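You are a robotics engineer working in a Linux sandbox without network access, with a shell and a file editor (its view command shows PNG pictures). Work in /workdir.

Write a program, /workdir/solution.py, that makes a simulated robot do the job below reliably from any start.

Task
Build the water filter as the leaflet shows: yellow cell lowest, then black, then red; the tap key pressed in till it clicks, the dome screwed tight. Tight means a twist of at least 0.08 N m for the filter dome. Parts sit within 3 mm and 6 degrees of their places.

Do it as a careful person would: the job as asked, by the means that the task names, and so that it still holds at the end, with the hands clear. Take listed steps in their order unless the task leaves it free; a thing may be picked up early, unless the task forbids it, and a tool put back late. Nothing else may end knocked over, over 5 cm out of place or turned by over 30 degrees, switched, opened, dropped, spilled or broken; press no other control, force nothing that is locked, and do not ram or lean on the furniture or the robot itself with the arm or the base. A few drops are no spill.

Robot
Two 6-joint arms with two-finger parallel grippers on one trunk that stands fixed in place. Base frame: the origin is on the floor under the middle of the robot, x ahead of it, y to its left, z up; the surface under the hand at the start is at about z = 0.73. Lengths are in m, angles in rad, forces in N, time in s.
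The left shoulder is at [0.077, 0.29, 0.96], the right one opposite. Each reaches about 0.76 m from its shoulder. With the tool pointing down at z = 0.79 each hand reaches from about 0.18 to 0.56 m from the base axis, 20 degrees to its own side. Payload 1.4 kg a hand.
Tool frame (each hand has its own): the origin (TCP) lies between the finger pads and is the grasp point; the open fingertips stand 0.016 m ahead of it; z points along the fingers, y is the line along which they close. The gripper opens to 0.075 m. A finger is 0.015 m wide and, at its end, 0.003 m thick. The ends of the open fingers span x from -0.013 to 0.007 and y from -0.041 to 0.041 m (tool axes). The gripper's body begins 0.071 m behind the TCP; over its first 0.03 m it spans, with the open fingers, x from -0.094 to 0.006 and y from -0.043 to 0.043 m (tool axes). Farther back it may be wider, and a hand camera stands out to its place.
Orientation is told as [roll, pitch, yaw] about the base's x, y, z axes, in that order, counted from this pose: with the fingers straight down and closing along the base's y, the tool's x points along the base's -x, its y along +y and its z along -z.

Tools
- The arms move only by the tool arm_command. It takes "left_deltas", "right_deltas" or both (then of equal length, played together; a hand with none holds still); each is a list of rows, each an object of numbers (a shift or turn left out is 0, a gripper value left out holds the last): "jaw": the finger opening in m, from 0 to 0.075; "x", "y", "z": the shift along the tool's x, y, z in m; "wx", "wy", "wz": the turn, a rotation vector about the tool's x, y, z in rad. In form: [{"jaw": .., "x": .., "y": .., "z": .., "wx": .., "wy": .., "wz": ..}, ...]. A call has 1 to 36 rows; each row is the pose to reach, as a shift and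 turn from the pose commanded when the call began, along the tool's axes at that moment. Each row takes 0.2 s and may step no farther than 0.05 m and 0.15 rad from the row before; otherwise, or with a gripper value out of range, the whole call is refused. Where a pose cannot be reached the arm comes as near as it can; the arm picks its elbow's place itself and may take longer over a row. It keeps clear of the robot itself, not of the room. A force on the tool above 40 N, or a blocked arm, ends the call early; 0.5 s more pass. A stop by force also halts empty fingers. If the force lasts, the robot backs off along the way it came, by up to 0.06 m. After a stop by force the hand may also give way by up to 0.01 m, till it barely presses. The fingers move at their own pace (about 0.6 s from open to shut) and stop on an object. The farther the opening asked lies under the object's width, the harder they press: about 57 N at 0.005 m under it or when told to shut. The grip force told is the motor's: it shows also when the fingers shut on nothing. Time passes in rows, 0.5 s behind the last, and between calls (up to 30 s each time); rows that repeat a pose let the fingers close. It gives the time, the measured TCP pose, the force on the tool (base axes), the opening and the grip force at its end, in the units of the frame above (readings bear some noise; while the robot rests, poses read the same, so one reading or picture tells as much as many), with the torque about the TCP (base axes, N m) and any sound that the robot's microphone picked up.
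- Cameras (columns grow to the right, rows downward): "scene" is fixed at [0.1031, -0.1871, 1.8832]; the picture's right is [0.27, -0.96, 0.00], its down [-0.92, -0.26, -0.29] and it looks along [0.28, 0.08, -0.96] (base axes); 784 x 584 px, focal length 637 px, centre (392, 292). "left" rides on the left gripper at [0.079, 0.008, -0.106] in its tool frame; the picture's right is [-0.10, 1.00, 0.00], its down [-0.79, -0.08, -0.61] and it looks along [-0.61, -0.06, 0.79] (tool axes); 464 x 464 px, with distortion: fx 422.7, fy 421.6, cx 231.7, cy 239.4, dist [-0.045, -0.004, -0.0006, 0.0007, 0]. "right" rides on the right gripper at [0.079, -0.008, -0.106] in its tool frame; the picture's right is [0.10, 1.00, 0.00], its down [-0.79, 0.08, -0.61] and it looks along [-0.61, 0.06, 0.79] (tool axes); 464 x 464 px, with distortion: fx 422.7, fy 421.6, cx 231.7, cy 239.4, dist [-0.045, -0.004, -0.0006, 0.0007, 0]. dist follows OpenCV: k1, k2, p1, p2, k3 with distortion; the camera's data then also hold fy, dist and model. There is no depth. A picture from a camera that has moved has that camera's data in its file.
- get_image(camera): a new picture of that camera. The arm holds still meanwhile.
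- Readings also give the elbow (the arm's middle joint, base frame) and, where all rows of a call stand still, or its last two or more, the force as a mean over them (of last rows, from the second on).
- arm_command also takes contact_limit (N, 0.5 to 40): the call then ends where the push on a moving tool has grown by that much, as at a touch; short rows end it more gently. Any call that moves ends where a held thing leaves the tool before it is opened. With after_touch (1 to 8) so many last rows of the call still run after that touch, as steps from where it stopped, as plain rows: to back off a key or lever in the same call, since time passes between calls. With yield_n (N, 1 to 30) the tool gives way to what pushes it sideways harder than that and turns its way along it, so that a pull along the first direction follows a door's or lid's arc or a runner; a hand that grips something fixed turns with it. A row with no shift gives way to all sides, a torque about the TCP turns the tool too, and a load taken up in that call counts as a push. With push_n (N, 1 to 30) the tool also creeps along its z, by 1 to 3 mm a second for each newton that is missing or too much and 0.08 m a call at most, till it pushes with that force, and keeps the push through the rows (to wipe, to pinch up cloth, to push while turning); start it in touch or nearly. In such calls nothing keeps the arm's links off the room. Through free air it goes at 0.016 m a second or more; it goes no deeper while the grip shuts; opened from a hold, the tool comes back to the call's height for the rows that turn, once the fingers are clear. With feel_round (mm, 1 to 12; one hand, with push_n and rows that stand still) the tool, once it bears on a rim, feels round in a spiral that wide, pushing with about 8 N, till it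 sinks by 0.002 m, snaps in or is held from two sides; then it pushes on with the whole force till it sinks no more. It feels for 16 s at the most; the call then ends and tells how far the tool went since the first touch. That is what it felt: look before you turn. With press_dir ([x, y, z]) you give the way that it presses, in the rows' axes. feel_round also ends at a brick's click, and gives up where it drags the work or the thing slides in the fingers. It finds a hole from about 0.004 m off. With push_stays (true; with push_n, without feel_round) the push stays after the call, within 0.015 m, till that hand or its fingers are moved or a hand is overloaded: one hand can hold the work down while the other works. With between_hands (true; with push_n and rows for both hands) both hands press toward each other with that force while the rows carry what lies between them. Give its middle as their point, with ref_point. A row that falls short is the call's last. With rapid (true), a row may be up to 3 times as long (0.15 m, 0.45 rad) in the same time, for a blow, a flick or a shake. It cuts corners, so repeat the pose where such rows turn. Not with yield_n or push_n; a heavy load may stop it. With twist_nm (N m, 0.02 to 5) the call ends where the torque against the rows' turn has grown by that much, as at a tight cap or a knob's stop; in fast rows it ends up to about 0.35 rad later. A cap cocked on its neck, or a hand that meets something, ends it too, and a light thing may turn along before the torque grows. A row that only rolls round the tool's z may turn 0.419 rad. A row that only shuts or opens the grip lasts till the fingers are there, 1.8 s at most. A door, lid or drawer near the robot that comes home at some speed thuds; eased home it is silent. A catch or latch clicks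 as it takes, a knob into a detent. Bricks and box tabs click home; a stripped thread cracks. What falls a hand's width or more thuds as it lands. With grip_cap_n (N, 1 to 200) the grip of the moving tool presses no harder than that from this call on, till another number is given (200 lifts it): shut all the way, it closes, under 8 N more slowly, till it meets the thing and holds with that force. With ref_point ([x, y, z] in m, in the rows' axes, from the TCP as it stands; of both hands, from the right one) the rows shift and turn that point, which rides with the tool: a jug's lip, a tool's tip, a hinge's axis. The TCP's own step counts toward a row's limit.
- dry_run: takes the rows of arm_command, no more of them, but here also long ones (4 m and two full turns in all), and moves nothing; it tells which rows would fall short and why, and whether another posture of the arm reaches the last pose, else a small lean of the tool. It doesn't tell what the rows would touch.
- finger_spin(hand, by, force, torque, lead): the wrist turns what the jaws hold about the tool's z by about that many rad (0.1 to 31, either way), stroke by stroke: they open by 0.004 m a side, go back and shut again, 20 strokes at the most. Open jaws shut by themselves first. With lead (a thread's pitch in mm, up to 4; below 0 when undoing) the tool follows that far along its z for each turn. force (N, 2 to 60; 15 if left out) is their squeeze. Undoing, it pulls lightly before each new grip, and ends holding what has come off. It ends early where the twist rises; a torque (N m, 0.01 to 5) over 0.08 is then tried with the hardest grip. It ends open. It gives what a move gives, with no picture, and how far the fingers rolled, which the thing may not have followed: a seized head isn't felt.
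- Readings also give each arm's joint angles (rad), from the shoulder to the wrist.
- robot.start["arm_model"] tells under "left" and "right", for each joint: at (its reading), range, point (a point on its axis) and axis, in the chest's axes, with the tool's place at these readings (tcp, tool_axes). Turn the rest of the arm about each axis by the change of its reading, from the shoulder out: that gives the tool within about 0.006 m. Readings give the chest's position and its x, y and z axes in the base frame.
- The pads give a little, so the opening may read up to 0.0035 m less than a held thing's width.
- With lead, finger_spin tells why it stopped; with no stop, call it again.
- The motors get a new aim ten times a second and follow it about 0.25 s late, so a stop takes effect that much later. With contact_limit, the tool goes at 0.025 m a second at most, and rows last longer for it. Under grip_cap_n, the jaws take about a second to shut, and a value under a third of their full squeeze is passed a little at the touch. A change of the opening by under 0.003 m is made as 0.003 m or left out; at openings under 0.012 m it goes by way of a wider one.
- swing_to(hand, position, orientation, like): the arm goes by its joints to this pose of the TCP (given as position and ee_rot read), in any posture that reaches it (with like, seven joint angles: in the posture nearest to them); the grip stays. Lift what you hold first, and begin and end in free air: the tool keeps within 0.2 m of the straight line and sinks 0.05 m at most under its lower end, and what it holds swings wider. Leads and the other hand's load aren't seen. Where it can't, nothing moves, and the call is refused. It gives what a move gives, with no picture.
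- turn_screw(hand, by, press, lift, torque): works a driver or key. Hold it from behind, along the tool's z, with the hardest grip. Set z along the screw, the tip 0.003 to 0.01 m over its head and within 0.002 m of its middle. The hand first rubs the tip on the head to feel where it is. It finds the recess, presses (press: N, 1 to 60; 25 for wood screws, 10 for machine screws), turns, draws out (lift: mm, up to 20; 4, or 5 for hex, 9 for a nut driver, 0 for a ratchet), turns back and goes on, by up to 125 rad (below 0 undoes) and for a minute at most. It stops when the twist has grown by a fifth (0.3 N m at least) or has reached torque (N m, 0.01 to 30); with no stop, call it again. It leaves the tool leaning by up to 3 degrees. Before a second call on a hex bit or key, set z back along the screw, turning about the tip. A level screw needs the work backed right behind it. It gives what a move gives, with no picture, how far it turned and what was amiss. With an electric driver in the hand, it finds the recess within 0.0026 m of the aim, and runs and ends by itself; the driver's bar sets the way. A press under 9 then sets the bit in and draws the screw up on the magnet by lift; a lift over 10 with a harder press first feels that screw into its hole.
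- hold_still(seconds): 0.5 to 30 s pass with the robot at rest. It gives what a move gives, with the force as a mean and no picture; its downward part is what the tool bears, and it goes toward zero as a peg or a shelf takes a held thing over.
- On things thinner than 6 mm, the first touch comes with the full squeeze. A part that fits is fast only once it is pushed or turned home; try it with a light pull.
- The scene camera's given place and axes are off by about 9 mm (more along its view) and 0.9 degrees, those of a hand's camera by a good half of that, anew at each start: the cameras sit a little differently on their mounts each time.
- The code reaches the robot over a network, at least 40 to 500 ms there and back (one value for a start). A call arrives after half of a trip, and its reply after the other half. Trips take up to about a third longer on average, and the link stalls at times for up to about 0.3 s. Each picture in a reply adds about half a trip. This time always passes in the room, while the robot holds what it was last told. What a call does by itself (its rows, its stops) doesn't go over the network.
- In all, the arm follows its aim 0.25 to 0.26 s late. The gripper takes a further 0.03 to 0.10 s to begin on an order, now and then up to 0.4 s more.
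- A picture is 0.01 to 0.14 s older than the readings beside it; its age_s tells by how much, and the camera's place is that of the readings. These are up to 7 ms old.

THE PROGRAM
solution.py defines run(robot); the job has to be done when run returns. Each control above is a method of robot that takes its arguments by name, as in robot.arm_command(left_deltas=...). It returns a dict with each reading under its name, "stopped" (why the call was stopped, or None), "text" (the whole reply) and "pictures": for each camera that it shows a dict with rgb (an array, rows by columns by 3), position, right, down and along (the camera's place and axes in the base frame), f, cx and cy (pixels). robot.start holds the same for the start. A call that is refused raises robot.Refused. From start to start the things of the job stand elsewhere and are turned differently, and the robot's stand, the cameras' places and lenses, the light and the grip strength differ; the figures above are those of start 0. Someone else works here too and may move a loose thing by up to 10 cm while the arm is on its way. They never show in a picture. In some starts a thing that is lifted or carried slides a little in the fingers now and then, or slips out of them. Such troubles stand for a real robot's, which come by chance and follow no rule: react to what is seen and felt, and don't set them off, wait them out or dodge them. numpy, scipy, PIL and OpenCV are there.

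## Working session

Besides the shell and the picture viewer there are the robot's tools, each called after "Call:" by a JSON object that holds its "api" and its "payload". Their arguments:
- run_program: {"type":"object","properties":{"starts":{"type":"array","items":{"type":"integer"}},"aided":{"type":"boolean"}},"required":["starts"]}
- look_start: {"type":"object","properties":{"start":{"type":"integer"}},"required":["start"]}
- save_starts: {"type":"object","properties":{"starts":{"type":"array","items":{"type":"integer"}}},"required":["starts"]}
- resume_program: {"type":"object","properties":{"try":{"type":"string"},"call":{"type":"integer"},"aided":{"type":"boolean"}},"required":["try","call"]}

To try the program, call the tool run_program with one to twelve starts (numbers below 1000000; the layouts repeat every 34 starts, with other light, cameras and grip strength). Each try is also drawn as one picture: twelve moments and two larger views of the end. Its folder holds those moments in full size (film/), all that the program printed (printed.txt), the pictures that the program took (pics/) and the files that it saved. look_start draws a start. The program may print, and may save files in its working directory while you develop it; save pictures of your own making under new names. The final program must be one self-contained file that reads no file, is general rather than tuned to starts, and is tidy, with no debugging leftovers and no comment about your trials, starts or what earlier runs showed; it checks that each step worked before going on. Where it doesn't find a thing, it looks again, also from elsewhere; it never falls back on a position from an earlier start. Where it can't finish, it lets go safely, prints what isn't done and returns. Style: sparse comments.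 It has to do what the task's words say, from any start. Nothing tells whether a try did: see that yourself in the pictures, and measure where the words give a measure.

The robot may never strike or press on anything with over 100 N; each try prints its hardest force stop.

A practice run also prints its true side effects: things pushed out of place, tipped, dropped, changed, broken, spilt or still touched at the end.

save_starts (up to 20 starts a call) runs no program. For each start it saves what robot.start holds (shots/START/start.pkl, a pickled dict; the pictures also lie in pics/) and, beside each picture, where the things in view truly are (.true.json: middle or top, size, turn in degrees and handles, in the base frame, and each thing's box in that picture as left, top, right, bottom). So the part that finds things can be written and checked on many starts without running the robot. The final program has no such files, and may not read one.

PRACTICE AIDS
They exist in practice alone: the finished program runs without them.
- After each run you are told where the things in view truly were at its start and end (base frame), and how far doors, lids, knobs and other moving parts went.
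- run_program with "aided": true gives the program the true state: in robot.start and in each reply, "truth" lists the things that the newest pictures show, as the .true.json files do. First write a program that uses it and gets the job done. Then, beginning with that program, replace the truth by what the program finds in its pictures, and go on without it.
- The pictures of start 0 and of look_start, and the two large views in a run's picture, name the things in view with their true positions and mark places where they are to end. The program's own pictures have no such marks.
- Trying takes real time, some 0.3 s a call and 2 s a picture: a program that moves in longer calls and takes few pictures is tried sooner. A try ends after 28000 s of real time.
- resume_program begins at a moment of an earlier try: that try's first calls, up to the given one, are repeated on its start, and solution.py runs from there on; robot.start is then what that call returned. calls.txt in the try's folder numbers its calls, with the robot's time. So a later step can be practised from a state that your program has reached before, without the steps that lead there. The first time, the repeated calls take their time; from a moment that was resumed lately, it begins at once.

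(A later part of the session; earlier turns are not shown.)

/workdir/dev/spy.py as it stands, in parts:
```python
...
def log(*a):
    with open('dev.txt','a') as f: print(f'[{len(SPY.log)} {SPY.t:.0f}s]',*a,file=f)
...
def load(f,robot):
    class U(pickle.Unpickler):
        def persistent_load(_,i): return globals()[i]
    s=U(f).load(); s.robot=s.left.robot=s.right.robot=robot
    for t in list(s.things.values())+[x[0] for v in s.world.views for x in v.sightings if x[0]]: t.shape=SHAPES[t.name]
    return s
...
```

```bash
cd /workdir && for s in 0 5 6 15 16; do echo "#### $s"; sed -n '/== screw/,/== ring/p' runs/014_start$s/dev.txt | cut -c1-150; done
```

```text
#### 0
[221 402s] == screw
[221 402s] right pitch 0.62 arc 105 F 3
[231 421s] s0 a 0.59/0.60 z 139.8 ft -0.01 3.3 lag [29. 14. 10.] [-35.  -1.  -1.   0.] 0.913 0
[233 424s] s0 a 1.20/1.20 z 139.2 ft 0.04 2.8 lag [32. -0.  7.] [-69.  -2.  -3.   0.] 0.913 0
[235 426s] s0 a 1.79/1.80 z 139.1 ft 0.01 2.3 lag [35. -7. 20.] [-103.   -2.   -3.    0.] 0.913 0
[237 428s] open z 137.2 ft 0.02 -0.5 lag [-7. -2. -5.] [-103.   -2.   -3.    0.] 0.913 0
[243 439s] s1 a 0.59/0.60 z 139.3 ft 0.03 2.4 lag [22. 14. 19.] [-137.   -3.   -4.    0.] 0.913 0
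[245 442s] s1 a 1.19/1.20 z 137.7 ft 0.07 1.1 lag [43.  2. 16.] [-172.   -3.   -4.    0.] 0.912 0
[247 444s] s1 a 1.79/1.80 z 138.5 ft 0.04 1.8 lag [ 33. -10.  19.] [-206.   -4.   -4.    0.] 0.912 0
[249 446s] open z 139.2 ft 0.0 0.7 lag [-2.  0.  2.] [-206.   -4.   -4.    0.] 0.912 0
[255 456s] s2 a 0.59/0.60 z 137.8 ft 0.04 2.8 lag [20. 12. 16.] [-240.   -5.   -5.    0.] 0.912 0
[257 459s] s2 a 1.19/1.20 z 136.8 ft 0.07 1.2 lag [40. -1. 13.] [-275.   -5.   -5.    0.] 0.912 0
[259 462s] s2 a 1.80/1.80 z 136.1 ft 0.03 1.3 lag [ 30. -12.  14.] [-309.   -5.   -6.    0.] 0.911 0
[261 463s] open z 137.4 ft 0.02 0.1 lag [ 4. -2.  2.] [-310.   -5.   -6.    0.] 0.911 0
[268 476s] s3 a 0.59/0.60 z 133.2 ft 0.05 2.8 lag [16. 12. 14.] [-343.   -6.   -6.    0.] 0.911 0
[270 478s] s3 a 1.19/1.20 z 132.8 ft 0.06 3.2 lag [39.  4. 13.] [-378.   -7.   -7.    0.] 0.911 0
[272 481s] s3 a 1.80/1.80 z 132.8 ft 0.02 1.0 lag [ 22. -10.   4.] [-413.   -7.   -7.    0.] 0.91 0
[274 482s] open z 131.9 ft -0.01 -0.2 lag [ 4.  1. -0.] [-413.   -7.   -7.    0.] 0.91 0
[283 499s] s4 a 0.60/0.60 z 129.3 ft 0.07 2.6 lag [27. 12.  7.] [-447.   -7.   -8.    0.] 0.91 0
[285 501s] s4 a 1.20/1.20 z 127.9 ft 0.05 1.8 lag [41.  2. 11.] [-482.   -9.   -9.    0.] 0.91 0
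[287 504s] s4 a 1.80/1.80 z 128.7 ft 0.05 1.8 lag [26. -9.  9.] [-516.  -10.  -10.    0.] 0.91 0
[289 506s] open z 128.4 ft -0.02 0.2 lag [-0. -2. -5.] [-516.  -10.  -10.    0.] 0.91 0
[295 516s] s5 a 0.60/0.60 z 126.2 ft 0.08 2.7 lag [24. 12. 12.] [-551.  -11.  -12.    0.] 0.909 0
[297 519s] s5 a 1.20/1.20 z 125.5 ft 0.06 1.0 lag [42. -1. 11.] [-585.  -12.  -12.    0.] 0.909 0
[299 522s] s5 a 1.80/1.80 z 125.3 ft 0.02 2.6 lag [ 32. -12.  11.] [-620.  -12.  -13.    0.] 0.909 0
[301 523s] open z 126.2 ft 0.02 -0.2 lag [-0.  0.  0.] [-620.  -12.  -13.    0.] 0.909 0
[309 538s] s6 a 0.60/0.60 z 124.3 ft 0.04 3.4 lag [25. 14.  9.] [-654.  -12.  -12.    0.] 0.908 0
[311 540s] s6 a 1.20/1.20 z 122.7 ft 0.08 3.4 lag [49.  2. 11.] [-688.  -12.  -13.    0.] 0.908 0
[313 543s] s6 a 1.79/1.80 z 122.7 ft 0.01 2.3 lag [32. -9. 13.] [-723.  -14.  -15.    0.] 0.908 0
[315 545s] open z 123.2 ft 0.02 0.2 lag [5. 1. 0.] [-723.  -14.  -15.    0.] 0.908 0
[321 556s] s7 a 0.59/0.60 z 120.7 ft 0.11 2.7 lag [28. 18. 13.] [-755.  -18.  -19.    0.] 0.908 0
[323 558s] s7 a 1.19/1.20 z 120.8 ft 0.04 3.2 lag [39.  8. 12.] [-790.  -46.  -47.    0.] 0.908 0
[325 560s] open z 121.7 ft 0.0 0.3 lag [4. 0. 2.] [-790.  -46.  -47.    0.] 0.908 0
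[326 561s] == ring
#### 5
[259 494s] == screw
[259 494s] left pitch 0.75 arc 105 F 7
[268 514s] s0 a 0.60/0.60 z 140.3 ft 0.06 7.1 lag [ 66. -18.  -4.] [-35.  -2.  -1.   0.] 0.913 0
[270 517s] s0 a 1.21/1.20 z 140.1 ft 0.04 5.4 lag [83. 18. -2.] [-70.  -2.  -1.   0.] 0.913 0
[272 520s] s0 a 1.80/1.80 z 139.6 ft 0.03 5.9 lag [47. 45. -8.] [-104.   -2.   -1.    0.] 0.913 0
[274 522s] open z 136.6 ft 0.0 -0.6 lag [-9. -2.  4.] [-104.   -2.   -1.    0.] 0.913 0
[280 534s] s1 a 0.60/0.60 z 139.2 ft -0.01 7.1 lag [ 71. -16.  -5.] [-138.   -2.   -2.    0.] 0.913 0
[282 538s] s1 a 1.21/1.20 z 137.9 ft 0.07 7.6 lag [69. 15. -4.] [-173.   -2.   -2.    0.] 0.912 0
[284 540s] s1 a 1.80/1.80 z 137.9 ft 0.03 6.9 lag [36. 40. -6.] [-207.   -2.   -2.    0.] 0.912 0
[286 542s] open z 139.6 ft 0.02 -1.2 lag [-5.  6.  7.] [-207.   -2.   -2.    0.] 0.912 0
[293 557s] s2 a 0.60/0.60 z 136.1 ft 0.05 8.0 lag [ 67. -19.  -9.] [-241.   -2.   -2.    0.] 0.912 0
[295 560s] s2 a 1.21/1.20 z 135.2 ft 0.03 6.6 lag [75. 14. -5.] [-276.   -2.   -2.    0.] 0.911 0
[297 563s] s2 a 1.81/1.80 z 135.3 ft -0.03 5.5 lag [25. 39.  1.] [-311.   -2.   -2.    0.] 0.911 0
[299 565s] open z 135.2 ft 0.01 -0.3 lag [0. 3. 2.] [-311.   -2.   -2.    0.] 0.911 0
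[305 577s] s3 a 0.61/0.60 z 133.2 ft 0.1 7.3 lag [ 68. -15.  -1.] [-346.   -2.   -2.    0.] 0.911 0
[307 580s] s3 a 1.21/1.20 z 133.0 ft 0.02 5.1 lag [73. 17.  1.] [-381.   -2.   -2.    0.] 0.911 0
[309 583s] s3 a 1.81/1.80 z 133.1 ft 0.04 6.1 lag [39. 45. -0.] [-415.   -2.   -2.    0.] 0.91 0
[311 585s] open z 134.0 ft -0.01 -1.3 lag [-5.  0.  0.] [-415.   -2.   -2.    0.] 0.91 0
[318 599s] s4 a 0.60/0.60 z 131.2 ft 0.09 7.5 lag [ 65. -12.  -9.] [-450.   -2.   -2.    0.] 0.91 0
[320 602s] s4 a 1.21/1.20 z 130.8 ft 0.04 7.0 lag [77. 16. -7.] [-485.   -2.   -2.    0.] 0.91 0
[322 605s] s4 a 1.81/1.80 z 130.0 ft 0.02 5.4 lag [33. 45. -2.] [-519.   -2.   -2.    0.] 0.909 0
[324 607s] open z 131.3 ft 0.03 0.2 lag [-7.  3.  7.] [-520.   -2.   -2.    0.] 0.909 0
[330 619s] s5 a 0.61/0.60 z 128.1 ft 0.05 6.0 lag [ 73. -16.  -3.] [-554.   -2.   -2.    0.] 0.909 0
[332 622s] s5 a 1.22/1.20 z 126.8 ft 0.02 5.1 lag [76. 21.  4.] [-590.   -2.   -2.    0.] 0.909 0
[334 625s] s5 a 1.82/1.80 z 126.7 ft -0.01 6.5 lag [41. 46. -1.] [-624.   -2.   -2.    0.] 0.909 0
[336 627s] open z 126.7 ft 0.0 -1.0 lag [-21.  -0.  11.] [-624.   -2.   -2.    0.] 0.909 0
[346 648s] s6 a 0.61/0.60 z 126.7 ft 0.03 6.5 lag [ 69. -13.  -3.] [-659.   -2.   -2.    0.] 0.908 0
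[348 651s] s6 a 1.22/1.20 z 127.1 ft 0.03 6.7 lag [78. 19. -1.] [-694.   -2.   -2.    0.] 0.908 0
[350 654s] s6 a 1.82/1.80 z 126.6 ft -0.02 6.1 lag [35. 50.  6.] [-729.   -2.   -2.    0.] 0.908 0
[352 656s] open z 125.1 ft -0.03 -1.1 lag [-10.  -2.   4.] [-729.   -2.   -2.    0.] 0.908 0
[358 668s] s7 a 0.60/0.60 z 124.3 ft 0.18 6.7 lag [ 75. -19. -11.] [-762.   -2.   -1.    0.] 0.907 0
[360 671s] s7 a 1.21/1.20 z 124.4 ft 0.17 7.9 lag [71. 13. -9.] [-797.  -32.  -32.    0.] 0.907 0
[362 674s] open z 122.0 ft 0.02 -0.2 lag [2. 7. 3.] [-797.  -32.  -32.    0.] 0.907 0
[363 676s] == ring
#### 6
[218 399s] == screw
[218 399s] left pitch 0.62 arc 120 F 7
[225 414s] s0 a 0.72/0.72 z 142.6 ft 0.05 6.6 lag [ 49. -18.  -9.] [-41.   0.   0.   0.] 0.913 0
[227 417s] s0 a 1.38/1.38 z 141.5 ft 0.01 6.4 lag [72.  5. -7.] [-79.   0.   0.   0.] 0.913 0
[229 420s] s0 a 2.04/2.04 z 142.0 ft 0.03 7.0 lag [46. 29. -9.] [-117.    0.    0.    0.] 0.913 0
[231 422s] open z 140.4 ft 0.03 0.6 lag [ 2. -0. -0.] [-117.    0.    0.    0.] 0.913 0
[236 432s] s1 a 0.72/0.72 z 141.3 ft 0.02 6.1 lag [ 50. -20. -12.] [-158.    0.    0.    0.] 0.912 0
[238 435s] s1 a 1.37/1.38 z 140.4 ft 0.01 6.9 lag [ 77.  -2. -22.] [-195.    0.    0.    0.] 0.912 0
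[240 438s] s1 a 2.04/2.04 z 140.6 ft 0.03 6.3 lag [ 46.  29. -12.] [-234.    0.    0.    0.] 0.912 0
[242 439s] open z 139.2 ft 0.01 0.6 lag [ 4.  2. -2.] [-234.    0.    0.    0.] 0.912 0
[248 451s] s2 a 0.72/0.72 z 137.4 ft 0.05 7.8 lag [ 52. -17. -10.] [-275.   -1.   -1.    0.] 0.911 0
[250 454s] s2 a 1.37/1.38 z 137.1 ft 0.02 7.3 lag [ 73.   0. -18.] [-312.   -1.   -1.    0.] 0.911 0
[252 457s] s2 a 2.03/2.04 z 137.1 ft 0.07 6.3 lag [ 48.  27. -17.] [-350.   -1.   -1.    0.] 0.911 0
[254 459s] open z 134.3 ft 0.01 -1.2 lag [-3. -0. -0.] [-350.   -1.   -1.    0.] 0.911 0
[262 475s] s3 a 0.71/0.72 z 136.2 ft 0.04 7.4 lag [ 53. -26. -14.] [-391.   -1.   -1.    0.] 0.911 0
[264 478s] s3 a 1.38/1.38 z 135.5 ft 0.04 6.5 lag [79. 10. -6.] [-429.   -1.   -1.    0.] 0.91 0
[266 481s] s3 a 2.04/2.04 z 135.9 ft 0.04 7.3 lag [46. 32. -8.] [-467.   -1.   -1.    0.] 0.91 0
[268 482s] open z 133.8 ft 0.01 0.3 lag [ 5. -1. -2.] [-467.   -1.   -1.    0.] 0.91 0
[273 492s] s4 a 0.71/0.72 z 134.3 ft 0.07 7.6 lag [ 47. -27. -18.] [-508.   -1.   -1.    0.] 0.91 0
[275 496s] s4 a 1.38/1.38 z 132.5 ft 0.02 7.4 lag [ 70.   2. -10.] [-546.   -1.   -1.    0.] 0.909 0
[277 498s] s4 a 2.04/2.04 z 133.0 ft 0.02 6.8 lag [ 43.  24. -10.] [-584.   -1.   -1.    0.] 0.909 0
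[279 500s] open z 131.4 ft -0.01 -1.5 lag [-4.  3.  4.] [-584.   -1.   -1.    0.] 0.909 0
[288 518s] s5 a 0.71/0.72 z 130.1 ft 0.05 6.0 lag [ 47. -30. -18.] [-624.   -1.   -1.    0.] 0.909 0
[290 521s] s5 a 1.39/1.38 z 129.1 ft 0.02 7.4 lag [72. 10.  1.] [-663.   -1.   -1.    0.] 0.908 0
[292 524s] s5 a 2.04/2.04 z 129.4 ft 0.03 5.8 lag [35. 25. -0.] [-700.   -1.   -1.    0.] 0.908 0
[294 525s] open z 129.1 ft -0.03 0.3 lag [-5. -1. -0.] [-700.   -1.   -1.    0.] 0.908 0
[299 536s] s6 a 0.72/0.72 z 127.7 ft 0.06 6.9 lag [ 57. -19.  -8.] [-742.   -1.   -1.    0.] 0.908 0
[301 539s] s6 a 1.36/1.38 z 127.4 ft 0.12 6.3 lag [ 74.  -6. -27.] [-779.  -14.  -14.    0.] 0.907 0
[303 542s] s6 a 2.04/2.04 z 127.1 ft 0.16 6.6 lag [30. 24. -5.] [-817.  -52.  -52.    0.] 0.907 0
[305 543s] open z 126.3 ft 0.02 0.0 lag [-7. -0.  3.] [-817.  -52.  -52.    0.] 0.907 0
[306 545s] == ring
#### 15
[250 492s] == screw
[250 492s] left pitch 0.62 arc 120 F 3
[258 511s] s0 a 0.72/0.72 z 141.0 ft -0.01 3.3 lag [ 18. -10.  -2.] [-41.   0.   0.   0.] 0.913 0
[260 514s] s0 a 1.37/1.38 z 140.8 ft 0.06 1.9 lag [ 33.  -6. -11.] [-78.   0.   0.   0.] 0.913 0
[262 518s] s0 a 2.04/2.04 z 141.3 ft 0.03 2.8 lag [31.  8. -9.] [-116.    0.   -1.    0.] 0.913 0
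[264 520s] open z 140.8 ft 0.03 -0.2 lag [-7.  0.  0.] [-116.    0.   -1.    0.] 0.913 0
[270 532s] s1 a 0.71/0.72 z 140.3 ft 0.06 4.2 lag [ 23. -14. -11.] [-157.   -1.   -2.    0.] 0.912 0
[272 536s] s1 a 1.38/1.38 z 139.5 ft 0.02 1.6 lag [35.  2. -9.] [-195.   -2.   -2.    0.] 0.912 0
[274 539s] s1 a 2.02/2.04 z 139.0 ft 0.08 1.7 lag [ 32.   9. -22.] [-232.   -2.   -2.    0.] 0.912 0
[276 541s] open z 138.9 ft -0.01 0.0 lag [ 4. -0. -0.] [-232.   -2.   -2.    0.] 0.912 0
[284 558s] s2 a 0.71/0.72 z 138.7 ft 0.02 0.9 lag [ 18. -19. -18.] [-273.   -3.   -4.    0.] 0.912 0
[286 561s] s2 a 1.38/1.38 z 138.5 ft 0.03 3.6 lag [ 40.  -2. -14.] [-311.   -3.   -4.    0.] 0.911 0
[288 564s] s2 a 2.03/2.04 z 138.2 ft 0.03 1.8 lag [ 34.   8. -21.] [-348.   -5.   -5.    0.] 0.911 0
[290 566s] open z 139.2 ft 0.04 -0.6 lag [ 2.  2. -3.] [-348.   -5.   -5.    0.] 0.911 0
[296 579s] s3 a 0.71/0.72 z 138.1 ft 0.04 2.9 lag [ 20. -16. -20.] [-389.   -6.   -6.    0.] 0.911 0
[298 582s] s3 a 1.37/1.38 z 136.9 ft 0.03 1.8 lag [ 38.   2. -12.] [-427.   -6.   -6.    0.] 0.91 0
[300 585s] s3 a 2.03/2.04 z 137.1 ft 0.02 1.1 lag [ 21.  11. -14.] [-465.   -7.   -7.    0.] 0.91 0
[302 587s] open z 137.9 ft 0.01 -0.8 lag [ 0. -0.  1.] [-465.   -7.   -7.    0.] 0.91 0
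[308 600s] s4 a 0.71/0.72 z 136.0 ft 0.01 2.4 lag [ 18. -17. -10.] [-505.   -7.   -7.    0.] 0.91 0
[310 603s] s4 a 1.37/1.38 z 135.4 ft 0.03 1.8 lag [ 46.  -5. -10.] [-543.   -7.   -8.    0.] 0.909 0
[312 606s] s4 a 2.03/2.04 z 135.2 ft 0.01 1.9 lag [ 30.   7. -11.] [-581.   -8.   -8.    0.] 0.909 0
[314 608s] open z 135.5 ft 0.03 -0.2 lag [-2. -0.  2.] [-581.   -8.   -8.    0.] 0.909 0
[320 621s] s5 a 0.71/0.72 z 135.3 ft 0.05 3.0 lag [ 12. -21. -14.] [-621.   -9.   -9.    0.] 0.909 0
[322 624s] s5 a 1.38/1.38 z 134.6 ft 0.05 2.4 lag [ 34.  -5. -10.] [-659.   -9.  -10.    0.] 0.908 0
[324 628s] s5 a 2.03/2.04 z 134.0 ft 0.04 1.9 lag [ 24.   4. -10.] [-697.  -10.  -10.    0.] 0.908 0
[326 629s] open z 134.2 ft -0.03 -0.3 lag [ 4. -1. -2.] [-697.  -10.  -10.    0.] 0.908 0
[332 642s] s6 a 0.71/0.72 z 134.2 ft 0.08 1.6 lag [ 17. -14. -18.] [-738.  -11.  -12.    0.] 0.908 0
[334 646s] s6 a 1.36/1.38 z 132.9 ft 0.17 2.1 lag [ 33.  -5. -23.] [-775.  -15.  -16.    0.] 0.907 0
[336 649s] s6 a 2.02/2.04 z 134.0 ft 0.07 2.6 lag [ 27.   5. -25.] [-813.  -51.  -51.    0.] 0.907 0
[338 651s] open z 133.8 ft -0.03 -0.1 lag [-9. -1. -2.] [-813.  -51.  -51.    0.] 0.907 0
[339 653s] == ring
#### 16
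[228 536s] == screw
[228 536s] right pitch 0.62 arc 105 F 7
[237 558s] s0 a 0.61/0.60 z 141.0 ft 0.04 7.1 lag [62. 18. -2.] [-35.   0.   0.   0.] 0.913 0
[239 562s] s0 a 1.20/1.20 z 139.8 ft 0.08 6.5 lag [71.  1.  5.] [-69.   0.   0.   0.] 0.913 0
[241 566s] s0 a 1.80/1.80 z 139.3 ft 0.05 6.7 lag [ 51. -23.   3.] [-103.    0.    0.    0.] 0.913 0
[243 569s] open z 140.8 ft 0.02 -0.4 lag [ 1. -4. -2.] [-103.    0.    0.    0.] 0.913 0
[248 581s] s1 a 0.60/0.60 z 136.6 ft 0.0 7.7 lag [58. 17. 11.] [-138.    0.    0.    0.] 0.913 0
[250 585s] s1 a 1.20/1.20 z 135.4 ft 0.09 6.4 lag [71. -6.  8.] [-173.    0.    0.    0.] 0.912 0
[252 589s] s1 a 1.79/1.80 z 136.6 ft 0.07 7.0 lag [ 59. -29.  14.] [-207.    0.    0.    0.] 0.912 0
[254 591s] open z 131.8 ft -0.01 -1.8 lag [-11.  -3.   2.] [-207.    0.    0.    0.] 0.912 0
[261 608s] s2 a 0.59/0.60 z 133.0 ft 0.02 6.4 lag [57. 22. 13.] [-241.    0.    0.    0.] 0.912 0
[263 612s] s2 a 1.19/1.20 z 131.9 ft 0.06 7.0 lag [74.  2. 12.] [-275.    0.    0.    0.] 0.911 0
[265 616s] s2 a 1.80/1.80 z 131.9 ft 0.04 5.7 lag [ 49. -26.   6.] [-310.    0.    0.    0.] 0.911 0
[267 618s] open z 132.3 ft -0.02 0.4 lag [-11.   2.   2.] [-310.    0.    0.    0.] 0.911 0
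[275 639s] s3 a 0.61/0.60 z 130.5 ft 0.05 7.4 lag [58. 20.  2.] [-345.    0.    0.    0.] 0.911 0
[277 642s] s3 a 1.21/1.20 z 129.3 ft 0.0 6.0 lag [78. -2.  3.] [-379.    0.    0.    0.] 0.911 0
[279 646s] s3 a 1.81/1.80 z 129.5 ft 0.02 5.8 lag [ 51. -26.  -1.] [-414.    0.    0.    0.] 0.91 0
[281 649s] open z 131.3 ft -0.01 -0.1 lag [-7. -9. -5.] [-414.    0.    0.    0.] 0.91 0
[288 665s] s4 a 0.60/0.60 z 127.2 ft 0.02 7.2 lag [60. 19. 11.] [-448.    0.    0.    0.] 0.91 0
[290 669s] s4 a 1.21/1.20 z 126.1 ft 0.02 6.5 lag [76. -6.  4.] [-483.    0.    0.    0.] 0.91 0
[292 673s] s4 a 1.81/1.80 z 126.8 ft -0.01 6.9 lag [ 48. -34.  -1.] [-518.    0.    0.    0.] 0.909 0
[294 676s] open z 125.9 ft 0.02 0.1 lag [-7.  4.  0.] [-518.    0.    0.    0.] 0.909 0
[300 690s] s5 a 0.61/0.60 z 124.3 ft 0.0 6.1 lag [56. 13.  5.] [-553.    0.    0.    0.] 0.909 0
[302 694s] s5 a 1.21/1.20 z 123.1 ft 0.02 5.8 lag [ 82. -12.   4.] [-588.    0.    0.    0.] 0.909 0
[304 697s] s5 a 1.81/1.80 z 122.9 ft 0.01 6.1 lag [ 53. -38.   3.] [-623.    0.   -1.    0.] 0.909 0
[306 700s] open z 124.3 ft -0.05 0.0 lag [-5. -2.  0.] [-622.    0.   -1.    0.] 0.909 0
[312 714s] s6 a 0.60/0.60 z 119.9 ft 0.17 7.1 lag [61. 17. 11.] [-653.   -6.   -6.    0.] 0.908 0
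[314 718s] s6 a 1.20/1.20 z 118.9 ft 0.15 6.8 lag [76.  1. 17.] [-688.  -21.  -21.    0.] 0.908 0
[316 722s] s6 a 1.82/1.80 z 119.4 ft 0.19 6.6 lag [ 48. -33.   3.] [-723.  -51.  -50.   -1.] 0.908 0
[318 725s] open z 122.1 ft -0.03 0.5 lag [-5. -8.  2.] [-723.  -51.  -50.   -1.] 0.908 0
[319 728s] == ring
```

View /workdir/runs/014_start0/film.png

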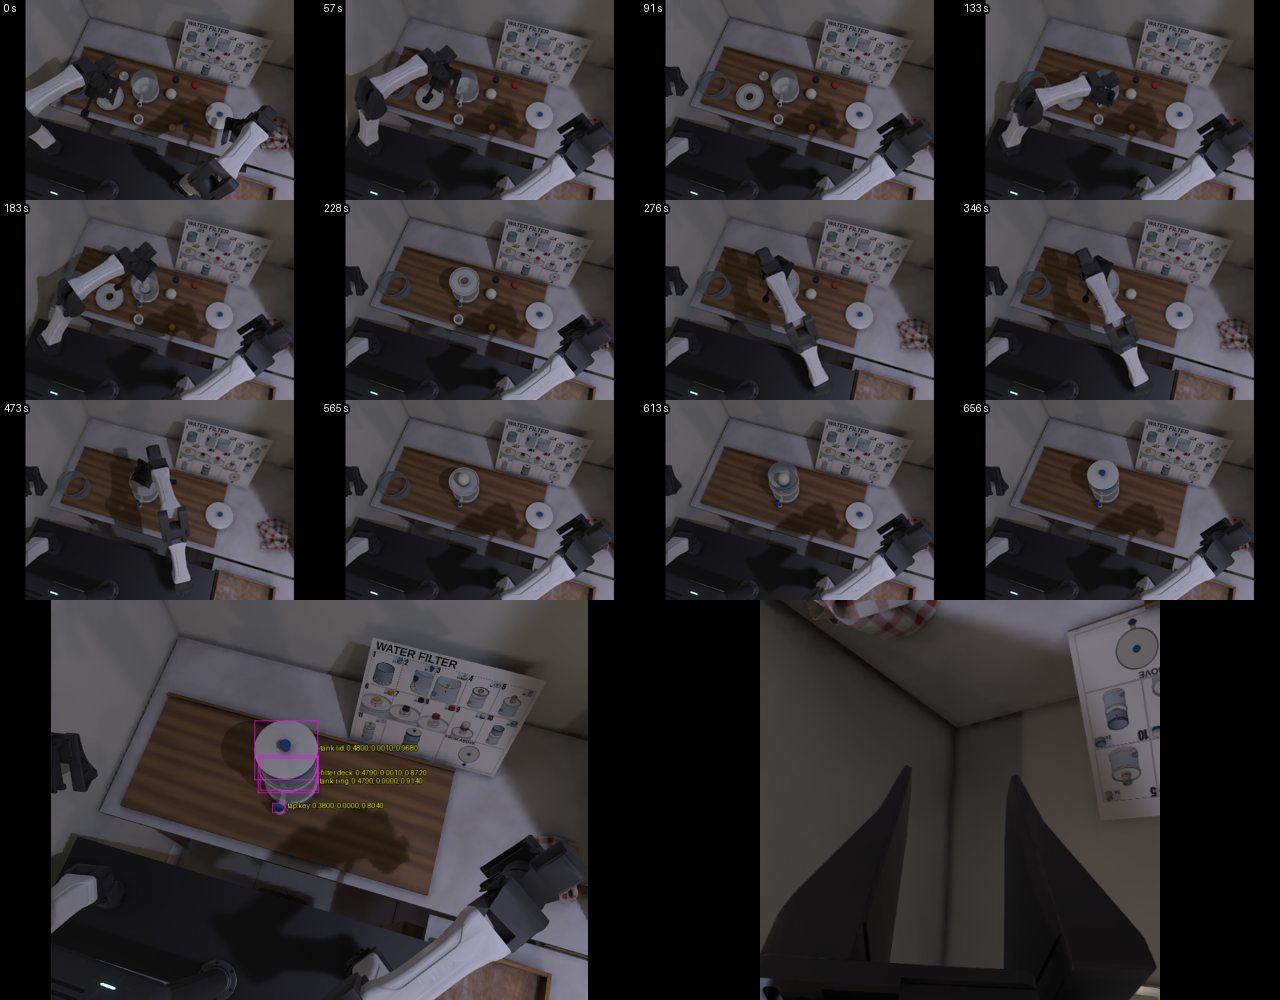

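```bash
cd /workdir
for s in 8 5 6 15 16 0; do echo "#### $s"; grep -v " s[0-9] a \| open z" runs/014_start$s/dev.txt | cut -c1-170 | head -$([ $s = 8 ] && echo 26 || echo 80) | ( [ $s = 0 -o $s = 16 ] && sed -n '/== dome/,$p' || cat); done; python - <<'EOF'
import pickle
s,L=pickle.load(open('/workdir/runs/014_start5/log.pkl','rb'))
print([t for t in L[361]['truth'] if 'dome' in t['name']] if 'truth' in L[361] else L[361].keys())
EOF
```

```text
#### 8
[35 94s] survey missing []
[35 94s] == key
[41 104s]  pick key right awk 0.00 w 12.2/12.2 [1.9 1.4 4.6]
[59 132s]  handed over w 6.8 [ -0.1   0.2  -0.5  -7.5  -5.1 -11.9]
[71 156s]  enter lean 0 depth 9.5 short -0.3 [-0.5  0.6 -2.5 -2.5]
[75 161s]    [txt] heard: snap
[76 162s]  press True [-0.4  0.1  0.7  1.8 -0.9 -3. ] -12.5
[79 165s]  check key True [ -0.6  -0.1   1.  -28.1   9.4] true ([-100, 0, 0], 0, 91.0)
[79 165s] == case
[83 174s]   FAIL in pick : the case is not where it was @ ['pick:1464']
[93 195s]  inspect case [0.327 0.009 0.766] True ('tilt 0', array([-148. ,    9.7,  -38.8])) ([-148, 9, -39], 0, 141.0)
[99 208s]  pick case left awk 0.38 w 12.6/12.6 [1.8 0.1 4.6]
[100 208s]   gauge 1 SLID [ -1.4  -0.6   1.2   5.9 -83.   -2.9]
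[102 212s]   gauge 1  [ -1.7   0.6  -0.2  -7.5 -31.2   2.9]
[104 216s]   gauge 1 SLID [  2.8  -0.2  -1.1  -0.6 116.7  -0.5]
[108 226s]  enter lean 0 depth 3.5 short -1.0 [-0.4  1.7  8.1  5.3]
[114 238s]  check case True [ 0.5  1.1 -1.2 -3.4 -2. ] true ([0, 1, -17], 0, -159.0)
[114 238s] == deck
[121 251s]  pick deck left awk 0.38 w 48.6/48.6 [-0.2  0.  -0.6]
[123 251s]   gauge 0 SLID [  -3.6    0.2    2.5   -1.9 -244.8    1.1]
[123 251s]   FAIL in fit : the deck can't be set in as it is held @ ['fit:1816', 'insert:1713']
[126 256s]   gauge 0  [-0.  0.  0. -0. -0. -0.]
[130 262s]  put down deck [0.361 0.192 0.76 ] tilt 0.01
[136 272s]  inspect deck [0.362 0.191 0.762] True ('tilt 0', array([-113.1,  191.2,  -49.3])) ([-113, 191, -49], 0, -92.0)
[141 281s]  pick deck left awk 0.38 w 48.6/48.6 [ 0.6  0.3 -1. ]
[143 281s]   gauge 0 SLID [  -4.5    0.     3.2   -2.9 -248.9   -0.1]
#### 5
[35 93s] survey missing []
[35 93s] == key
[42 106s]  pick key right awk 0.00 w 12.3/12.3 [0.7 0.5 6.8]
[43 106s]   gauge 1  [  0.3  -0.3  -1.    5.3 -39.   -4.5]
[60 134s]  handed over w 7.0 [-0.   0.  -1.1  2.9 -7.6 12.1]
[69 150s]  enter lean 0 depth 9.5 short -0.3 [ 0.4  0.2 -3.2 -4.4]
[73 155s]    [txt] heard: snap
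[74 157s]  press True [0.4 0.1 0.2 1.7 1.4 2. ] -12.5
[77 160s]  check key True [-1.5  2.6  1.  19.1 45.3] true ([-100, 0, 0], 0, 90.0)
[77 160s] == case
[85 177s]  pick case left awk 0.38 w 12.6/12.6 [1.1 1.  6.3]
[92 188s]  enter lean 0 depth 3.5 short -0.8 [-1.5  0.3  1.9  1.6]
[98 201s]  check case True [-1.4  1.4  0.8 38.2 35. ] true ([-1, 0, -17], 0, -7.0)
[98 201s] == deck
[105 215s]  pick deck left awk 0.38 w 48.7/48.7 [ 0.7 -0.8 -0.9]
[118 236s]  enter lean 0 depth 8.0 short -0.6 [-0.5  0.3  3.1  7.4]
[121 239s]  check deck True [ 0.3  0.2  0.1 -0.   2.8] true ([0, 0, 68], 0, -106.0)
[121 239s] == sleeve
[130 259s]  pick sleeve left awk 0.50 w 47.3/47.3 [-0.1 -1.3  6.8]
[131 259s]   gauge 1  [ 1.2  0.4 -0.4 -5.1 16.   2.8]
[133 262s]   FAIL in fit : the tank is not where it was @ ['fit:1816', 'insert:1731']
[140 274s]  put down sleeve [0.404 0.218 0.775] tilt 0.01
[146 284s]  inspect sleeve [0.404 0.217 0.776] True ('tilt 0', array([-86.9, 217. , -30. ])) ([-85, 217, -30], 0, 131.0)
[151 293s]  pick sleeve left awk 0.50 w 47.0/47.0 [ 0.2 -0.3  1.4]
[158 306s]  enter lean 0 depth 52.3 short 0.3 [-0.7  1.1  1.6  1.9]
[161 310s]  check sleeve True [ 0.1 -0.1  0.6  1.4  2.5] true ([-1, 0, 62], 0, 101.0)
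[161 310s] == yellow
[168 324s]  pick yellow right awk 0.50 w 31.4/31.4 [-0.3  0.8  1.1]
[178 343s]  enter lean 0 depth 7.5 short -1.0 [-0.9 -1.7 -6.5  5.5]
[181 346s]  check yellow True [ 0.9 -0.8 40.  -0.   0. ] true ([-2, 0, 44], 0, -17.0)
[181 346s] == black
[188 362s]  pick black right awk 0.50 w 31.4/31.1 [-2.1  1.  -2.7]
[196 376s]  enter lean 0 depth 7.0 short -1.5 [ -1.4  -2.  -12.1   7.5]
[199 379s]  check black True [ 0.3  0.8 20.  -0.  -0. ] true ([-2, 0, 64], 0, 58.0)
[199 379s] == red
[207 395s]  pick red right awk 0.50 w 31.1/31.1 [-0.5  0.5 -0.1]
[218 416s]  enter lean 0 depth 7.6 short -1.2 [-0.9 -0.4  0.7  5.7]
[221 419s]  check red True [  0.5  -1.4   0.5 -12.1 -20.9] true ([-1, -2, 84], 0, -54.0)
[221 419s] == dome
[230 438s]  pick dome right awk 0.50 w 56.6/56.6 [1.1 0.2 3.4]
[232 441s]    [stop] stopped in row 6 (right hand): the held thing left the tool; the commanded pose is now the measured one
[232 441s]   FAIL in fit : the dome slipped out of the fingers @ ['fit:1816', 'insert:1728', 'travel:1189', '_follow:1906']
[241 460s]  inspect dome [ 0.606 -0.243  0.771] True ('tilt 0', array([ 114.9, -242.9,  -33.6])) ([115, -243, -33], 0, 75.0)
[247 472s]  pick dome right awk 0.50 w 56.8/56.8 [ 0.7 -0.   6.2]
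[256 490s]  enter lean 0 depth 13.7 short -1.4 [-0.8 -0.6 -6.6 12.1]
[259 494s]  check dome True [ -0.5  -0.    0.6  13.8 -10.9] true ([0, -1, 110], 0, 106.0)
[259 494s] == screw
[259 494s] left pitch 0.75 arc 105 F 7
[363 676s] == ring
[371 691s]  pick ring left awk 0.62 w 3.4/3.4 [ 1.2 -0.5  4.3]
[373 691s]   gauge 1  [  0.5   1.3  -2.5 -20.7  -0.5   6.6]
[380 704s]   gauge 2  [ -1.1  -0.8   3.1  20.2 -15.7  -6.4]
[384 717s]  enter lean 0 depth 7.7 short 4.7 [-2.6  2.6 11.4  7.8]
[387 718s]   gauge 2 SLID [  1.4   1.2  -3.7 -21.5  17.2  14.7]
[391 731s]  enter lean 0.05 depth 7.7 short 0.3 [ 0.   0.2 14.5  3.3]
[394 735s]  check ring True [ 1.2  0.5  0.1 -0.6  1.6] true ([1, 0, 110], 0, 72.0)
[394 735s] == lid
[403 756s]  pick lid right awk 0.62 w 24.4/24.4 [-1.3  0.2 -4.2]
[418 783s]  enter lean 0 depth 8.0 short -0.5 [ 0.4 -1.  -7.4 10.5]
[421 787s]  check lid True [  1.2   0.5  -0.6 -18.3 -23.4] true ([1, 0, 164], 0, -56.0)
#### 6
[35 90s] survey missing []
[35 90s] == key
[41 102s]  pick key right awk 0.00 w 12.6/12.6 [-0.7  1.   4.5]
[49 114s]   gauge 2 SLID [ 0.2 -0.   0.4 30.  20.4  2.7]
[58 127s]  handed over w 7.1 [ -0.5   0.   -1.    4.  -10.2   7.1]
[66 141s]  enter lean 0 depth 9.5 short -1.2 [-1.1  0.   3.6 -2.9]
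[70 146s]    [txt] heard: snap
[71 147s]  press True [-1.   0.5 -0.8  2.3  7.   5.2] -12.5
[76 152s]  check key True [  0.5   1.9   0.8 -17.3 -37.1] true ([-101, 0, 0], 1, 91.0)
[76 152s] == case
[83 165s]  pick case left awk 0.38 w 12.6/12.6 [1.2 0.5 7.6]
[94 184s]  enter lean 0 depth 3.5 short -0.7 [-0.8 -0.6  1.4  7.7]
[97 188s]  check case True [  0.4  -0.8  -2.3  11.6 -12.5] true ([-1, -1, -17], 0, -178.0)
[97 188s] == deck
[104 200s]  pick deck left awk 0.25 w 48.6/48.6 [ 0.4 -0.3 -0.4]
[118 223s]  enter lean 0 depth 8.0 short -0.5 [-1.5  0.7  2.2  9.2]
[121 226s]  check deck True [-1.1  0.4  0.3  0.5  3.5] true ([-2, 0, 68], 0, -90.0)
[121 226s] == sleeve
[129 242s]  pick sleeve left awk 0.38 w 47.6/47.6 [1.6 0.1 3.2]
[136 254s]  enter lean 0 depth 52.3 short 0.1 [-1.6  0.7  5.9  3.6]
[139 257s]  check sleeve True [-1.5  1.   0.6  9.2  7.4] true ([-3, 1, 62], 0, -126.0)
[139 257s] == yellow
[146 271s]  pick yellow right awk 0.50 w 31.3/31.3 [-0.1 -0.3  2. ]
[156 289s]  enter lean 0 depth 6.6 short -1.7 [-2.6 -0.9 -5.  11.9]
[159 292s]  check yellow True [-0.4  0.5 40.  -0.  -0. ] true ([-2, -1, 44], 0, 141.0)
[159 292s] == black
[166 306s]  pick black right awk 0.50 w 31.3/31.3 [0.4 1.  4.2]
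[174 320s]  enter lean 0 depth 7.7 short -0.6 [-0.6 -1.4 -2.8  1.8]
[177 322s]  check black True [ 0.8 -0.8 20.  -0.   0. ] true ([-2, 0, 64], 0, -61.0)
[177 322s] == red
[185 339s]  pick red right awk 0.50 w 31.6/31.6 [0.3 0.3 9.9]
[195 356s]  enter lean 0 depth 7.3 short -1.4 [ -1.   -1.8 -10.3   7.2]
[198 359s]  check red True [  0.1  -1.6   1.2 -11.  -24.6] true ([-2, 1, 84], 0, 52.0)
[198 359s] == dome
[206 378s]  pick dome right awk 0.62 w 57.1/57.1 [-0.9  1.2  1. ]
[215 396s]  enter lean 0 depth 13.7 short -1.0 [ 0.2 -1.2 -4.1  6.6]
[218 399s]  check dome True [  1.1  -0.5   0.5  29.2 -12.5] true ([-2, 0, 110], 0, -125.0)
[218 399s] == screw
[218 399s] left pitch 0.62 arc 120 F 7
[306 545s] == ring
[313 558s]  pick ring left awk 0.50 w 3.1/3.1 [1.1 1.7 3.5]
[315 558s]   gauge 1  [ 1.2  0.2 -1.4 -7.7 -3.9 -4.5]
[319 569s]   gauge 0  [-1.4 -0.1  1.4  7.5  3.8  4.8]
[322 572s]   gauge 2  [  0.6   0.2   1.3  -7.6 -25.1  -3.1]
[328 588s]  enter lean 0 depth 7.7 short -0.4 [-0.3  0.5  5.   8.9]
[331 591s]  check ring True [ 0.3  1.4 -0.2 -1.6  2. ] true ([1, 1, 110], 0, -86.0)
[331 591s] == lid
[341 613s]  pick lid right awk 0.62 w 24.1/24.1 [ 2.2 -0.1  6.9]
[355 636s]  enter lean 0 depth 8.0 short -0.0 [ 0.5  0.4 -6.   1.4]
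[358 639s]  check lid True [  0.8   0.9  -0.3 -15.2 -24.3] true ([1, 0, 164], 0, 163.0)
#### 15
[35 93s] survey missing []
[35 93s] == key
[41 103s]  pick key right awk 0.33 w 12.4/12.4 [-0.2  1.  -0.5]
[46 113s]   gauge 1 SLID [ 1.8  0.   1.7 46.4  0.9 -6.9]
[49 115s]   gauge 1  [-0.8  0.1 -0.7 -2.  -5.1 -1.5]
[58 132s]  handed over w 7.0 [-1.   0.  -1.3  1.7 -4.5 10.9]
[67 151s]  enter lean 0 depth 9.5 short -0.5 [-0.7  0.3 -7.3  1.1]
[71 156s]    [txt] heard: snap
[72 157s]  press True [-1.1 -0.4  0.1  7.8  3.6 -0.6] -12.5
[75 160s]  check key True [ -0.4   1.9   1.2 -37.   19.1] true ([-100, 0, 0], 0, 90.0)
[75 160s] == case
[82 176s]  pick case left awk 0.38 w 12.7/12.7 [1.1 1.6 4.6]
[89 188s]  enter lean 0 depth 3.5 short -1.1 [-0.8  0.6  0.3  0.9]
[92 192s]  check case True [ 0.6  0.3 -1.2  1.1 -0.1] true ([0, 1, -17], 0, 58.0)
[92 192s] == deck
[100 208s]    [stop] stopped in row 3 (left hand): the held thing left the tool; the commanded pose is now the measured one
[100 208s]   FAIL in pick : the deck slipped out of the fingers @ ['pick:1469', 'glide:1000', '_follow:1906', 'follow:989']
[108 225s]  inspect deck [0.331 0.223 0.755] True ('tilt 0', array([-101.5,  178.1,  -49.4])) ([-102, 178, -49], 0, -92.0)
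[113 235s]  pick deck left awk 0.25 w 48.8/48.8 [-0.4  0.6  2.2]
[127 259s]  enter lean 0 depth 8.0 short -0.8 [-0.8  1.   6.8 10.2]
[130 262s]  check deck True [ 0.1  1.2 -0.2 -1.   1.3] true ([0, 0, 68], 0, -92.0)
[130 262s] == sleeve
[138 280s]  pick sleeve left awk 0.38 w 47.0/47.0 [1.1 1.  6.8]
[146 295s]  enter lean 0 depth 52.3 short 0.5 [-2.5  0.3  3.5  5.3]
[149 298s]  check sleeve True [-1.2  0.3  0.5 -1.   5.3] true ([-1, 1, 62], 0, -19.0)
[149 298s] == yellow
[158 316s]  pick yellow right awk 0.38 w 31.4/31.4 [ 4.6  0.3 16.5]
[159 316s]   gauge 1 SLID [ -3.8  -0.1  -1.1  -5.8 -20.9   0.8]
[167 332s]  enter lean 0 depth 7.2 short -2.1 [-3.5 -1.9 -5.6 10.2]
[170 335s]  check yellow True [ 1.4 -0.9 40.   0.   0. ] true ([-2, 0, 44], 0, -64.0)
[170 335s] == black
[178 352s]  pick black right awk 0.75 w 31.3/31.3 [ 2.2 -0.1  6.6]
[186 366s]  enter lean 0 depth 7.9 short -1.6 [-2.6 -0.5  0.4 10.3]
[189 369s]  check black True [ 0.3  0.6 20.   0.   0. ] true ([-2, -1, 64], 0, 157.0)
[189 369s] == red
[196 386s]  pick red left awk 0.75 w 31.3/31.3 [0.1 0.5 1.9]
[203 400s]  enter lean 0 depth 7.1 short -0.3 [-1.8 -1.   1.8  7.8]
[210 409s]  check red False [-1.9 -0.8  3.2  8.9  2. ] true ([-1, 0, 84], 0, -110.0)
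[210 409s]   FAIL in fit : the red does not sit right @ ['fit:1820']
[216 421s]  check red False [ -2.2   1.4   3.2 -10.5  -8.3] true ([-1, 0, 84], 0, -110.0)
[224 439s]   FAIL in pick : the red did not come to lie well in the fingers @ ['pick:1467', 'grasp:1476']
[228 448s]  check red True [  0.1   2.3   1.8   7.4 -47.7] true ([0, 2, 84], 0, -108.0)
[228 448s] == dome
[235 464s]  pick dome right awk 0.38 w 57.2/57.2 [ 0.1 -0.5  1.1]
[247 489s]  enter lean 0 depth 13.7 short 0.4 [ -2.7  -2.1 -11.3  15.1]
[250 492s]  check dome True [-0.1  0.1  0.4  9.8 -4.2] true ([-1, 0, 110], 0, -65.0)
[250 492s] == screw
[250 492s] left pitch 0.62 arc 120 F 3
[339 653s] == ring
[346 667s]  pick ring left awk 0.50 w 3.4/3.4 [-0.8  0.8 -0.4]
[348 667s]   gauge 0  [ 3.6 -0.7 -0.5  2.1 23.1 -9.1]
[352 677s]   gauge 2  [ -1.6   0.8  -0.6  -9.1 -26.7  -0.2]
[359 693s]  enter lean 0 depth 7.7 short -1.0 [-0.1 -0.4  1.1  7. ]
[362 697s]  check ring True [ 0.8 -0.4 -0.1 -0.3  0.6] true ([0, -2, 110], 0, 74.0)
[362 697s] == lid
[370 716s]  pick lid right awk 0.50 w 24.2/24.2 [-0.2 -1.   0.9]
[385 746s]  enter lean 0 depth 8.0 short -0.4 [ -1.9  -1.8 -13.   10.5]
[388 750s]  check lid True [  0.4  -1.9  -1.1 -22.3 -15.6] true ([0, -3, 164], 0, 121.0)
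#### 16
[201 470s] == dome
[209 493s]  pick dome right awk 0.50 w 56.9/56.9 [-1.3 -0.3 -6.4]
[220 520s]  enter lean 0 depth 13.7 short 11.6 [ 0.5  1.   6.4 -1.4]
[225 532s]  enter lean -0.09 depth 13.7 short -1.9 [ 1.1  1.7 -6.7  5.4]
[228 536s]  check dome True [ -0.3   0.2   0.6  16.6 -13. ] true ([0, 1, 110], 0, -143.0)
[228 536s] == screw
[228 536s] right pitch 0.62 arc 105 F 7
[319 728s] == ring
[327 747s]  pick ring left awk 0.62 w 3.1/3.1 [ 0.6  0.5 -1.5]
[329 747s]   gauge 1 SLID [  2.    1.7  -4.5 -24.9   2.1  13.9]
[336 764s]   gauge 1  [ 0.9  0.4 -0.6 -3.6  3.8 -2.3]
[340 778s]  enter lean 0 depth 7.7 short -0.9 [-0.1  0.6  8.8  5.6]
[343 782s]  check ring True [ 1.4 -0.4  0.  -0.7  2.3] true ([0, 0, 110], 0, 84.0)
[343 782s] == lid
[351 805s]  pick lid right awk 0.62 w 24.4/24.4 [-0.1 -0.6  0.3]
[367 843s]  enter lean 0 depth 8.0 short -0.2 [-0.2 -0.2 -9.9 11. ]
[370 846s]  check lid True [  0.9   1.    0.1 -25.1 -12.9] true ([-1, 0, 164], 0, -60.0)
#### 0
[197 356s] == dome
[206 377s]  pick dome right awk 0.50 w 57.4/57.4 [-0.4 -0.3 -0.6]
[218 399s]  enter lean 0 depth 13.7 short -1.8 [-1.  -0.6 -9.  11.7]
[221 402s]  check dome True [ -0.3  -1.1  -0.3  16.1 -12.8] true ([0, 0, 110], 0, 117.0)
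[221 402s] == screw
[221 402s] right pitch 0.62 arc 105 F 3
[326 561s] == ring
[334 576s]  pick ring left awk 0.62 w 3.3/3.3 [-0.3  0.3 -2.8]
[336 576s]   gauge 1 SLID [ 2.7 -1.1 -3.6 15.6 -0.9 -6. ]
[348 601s]  enter lean 0 depth 7.7 short -1.0 [-0.5  0.2  3.9 12.4]
[351 605s]  check ring True [ 1.3  0.4  0.2 -0.5  0.7] true ([1, 1, 110], 0, -162.0)
[351 605s] == lid
[359 622s]  pick lid right awk 0.62 w 24.4/24.4 [ 1.  -0.   0.1]
[372 644s]  enter lean 0 depth 8.0 short -1.5 [-1.1 -1.2 -8.2 15.8]
[375 646s]  check lid True [  1.3  -0.1  -1.5 -26.5 -13.6] true ([0, 1, 164], 0, -89.0)
[{'name': 'filter dome', 'centre': [0.482, 0.001, 0.907], 'size': [0.058, 0.058, 0.059], 'yaw': 29.0, 'tilt': 0, 'foot_top_z': [0.878, 0.937]}]
```

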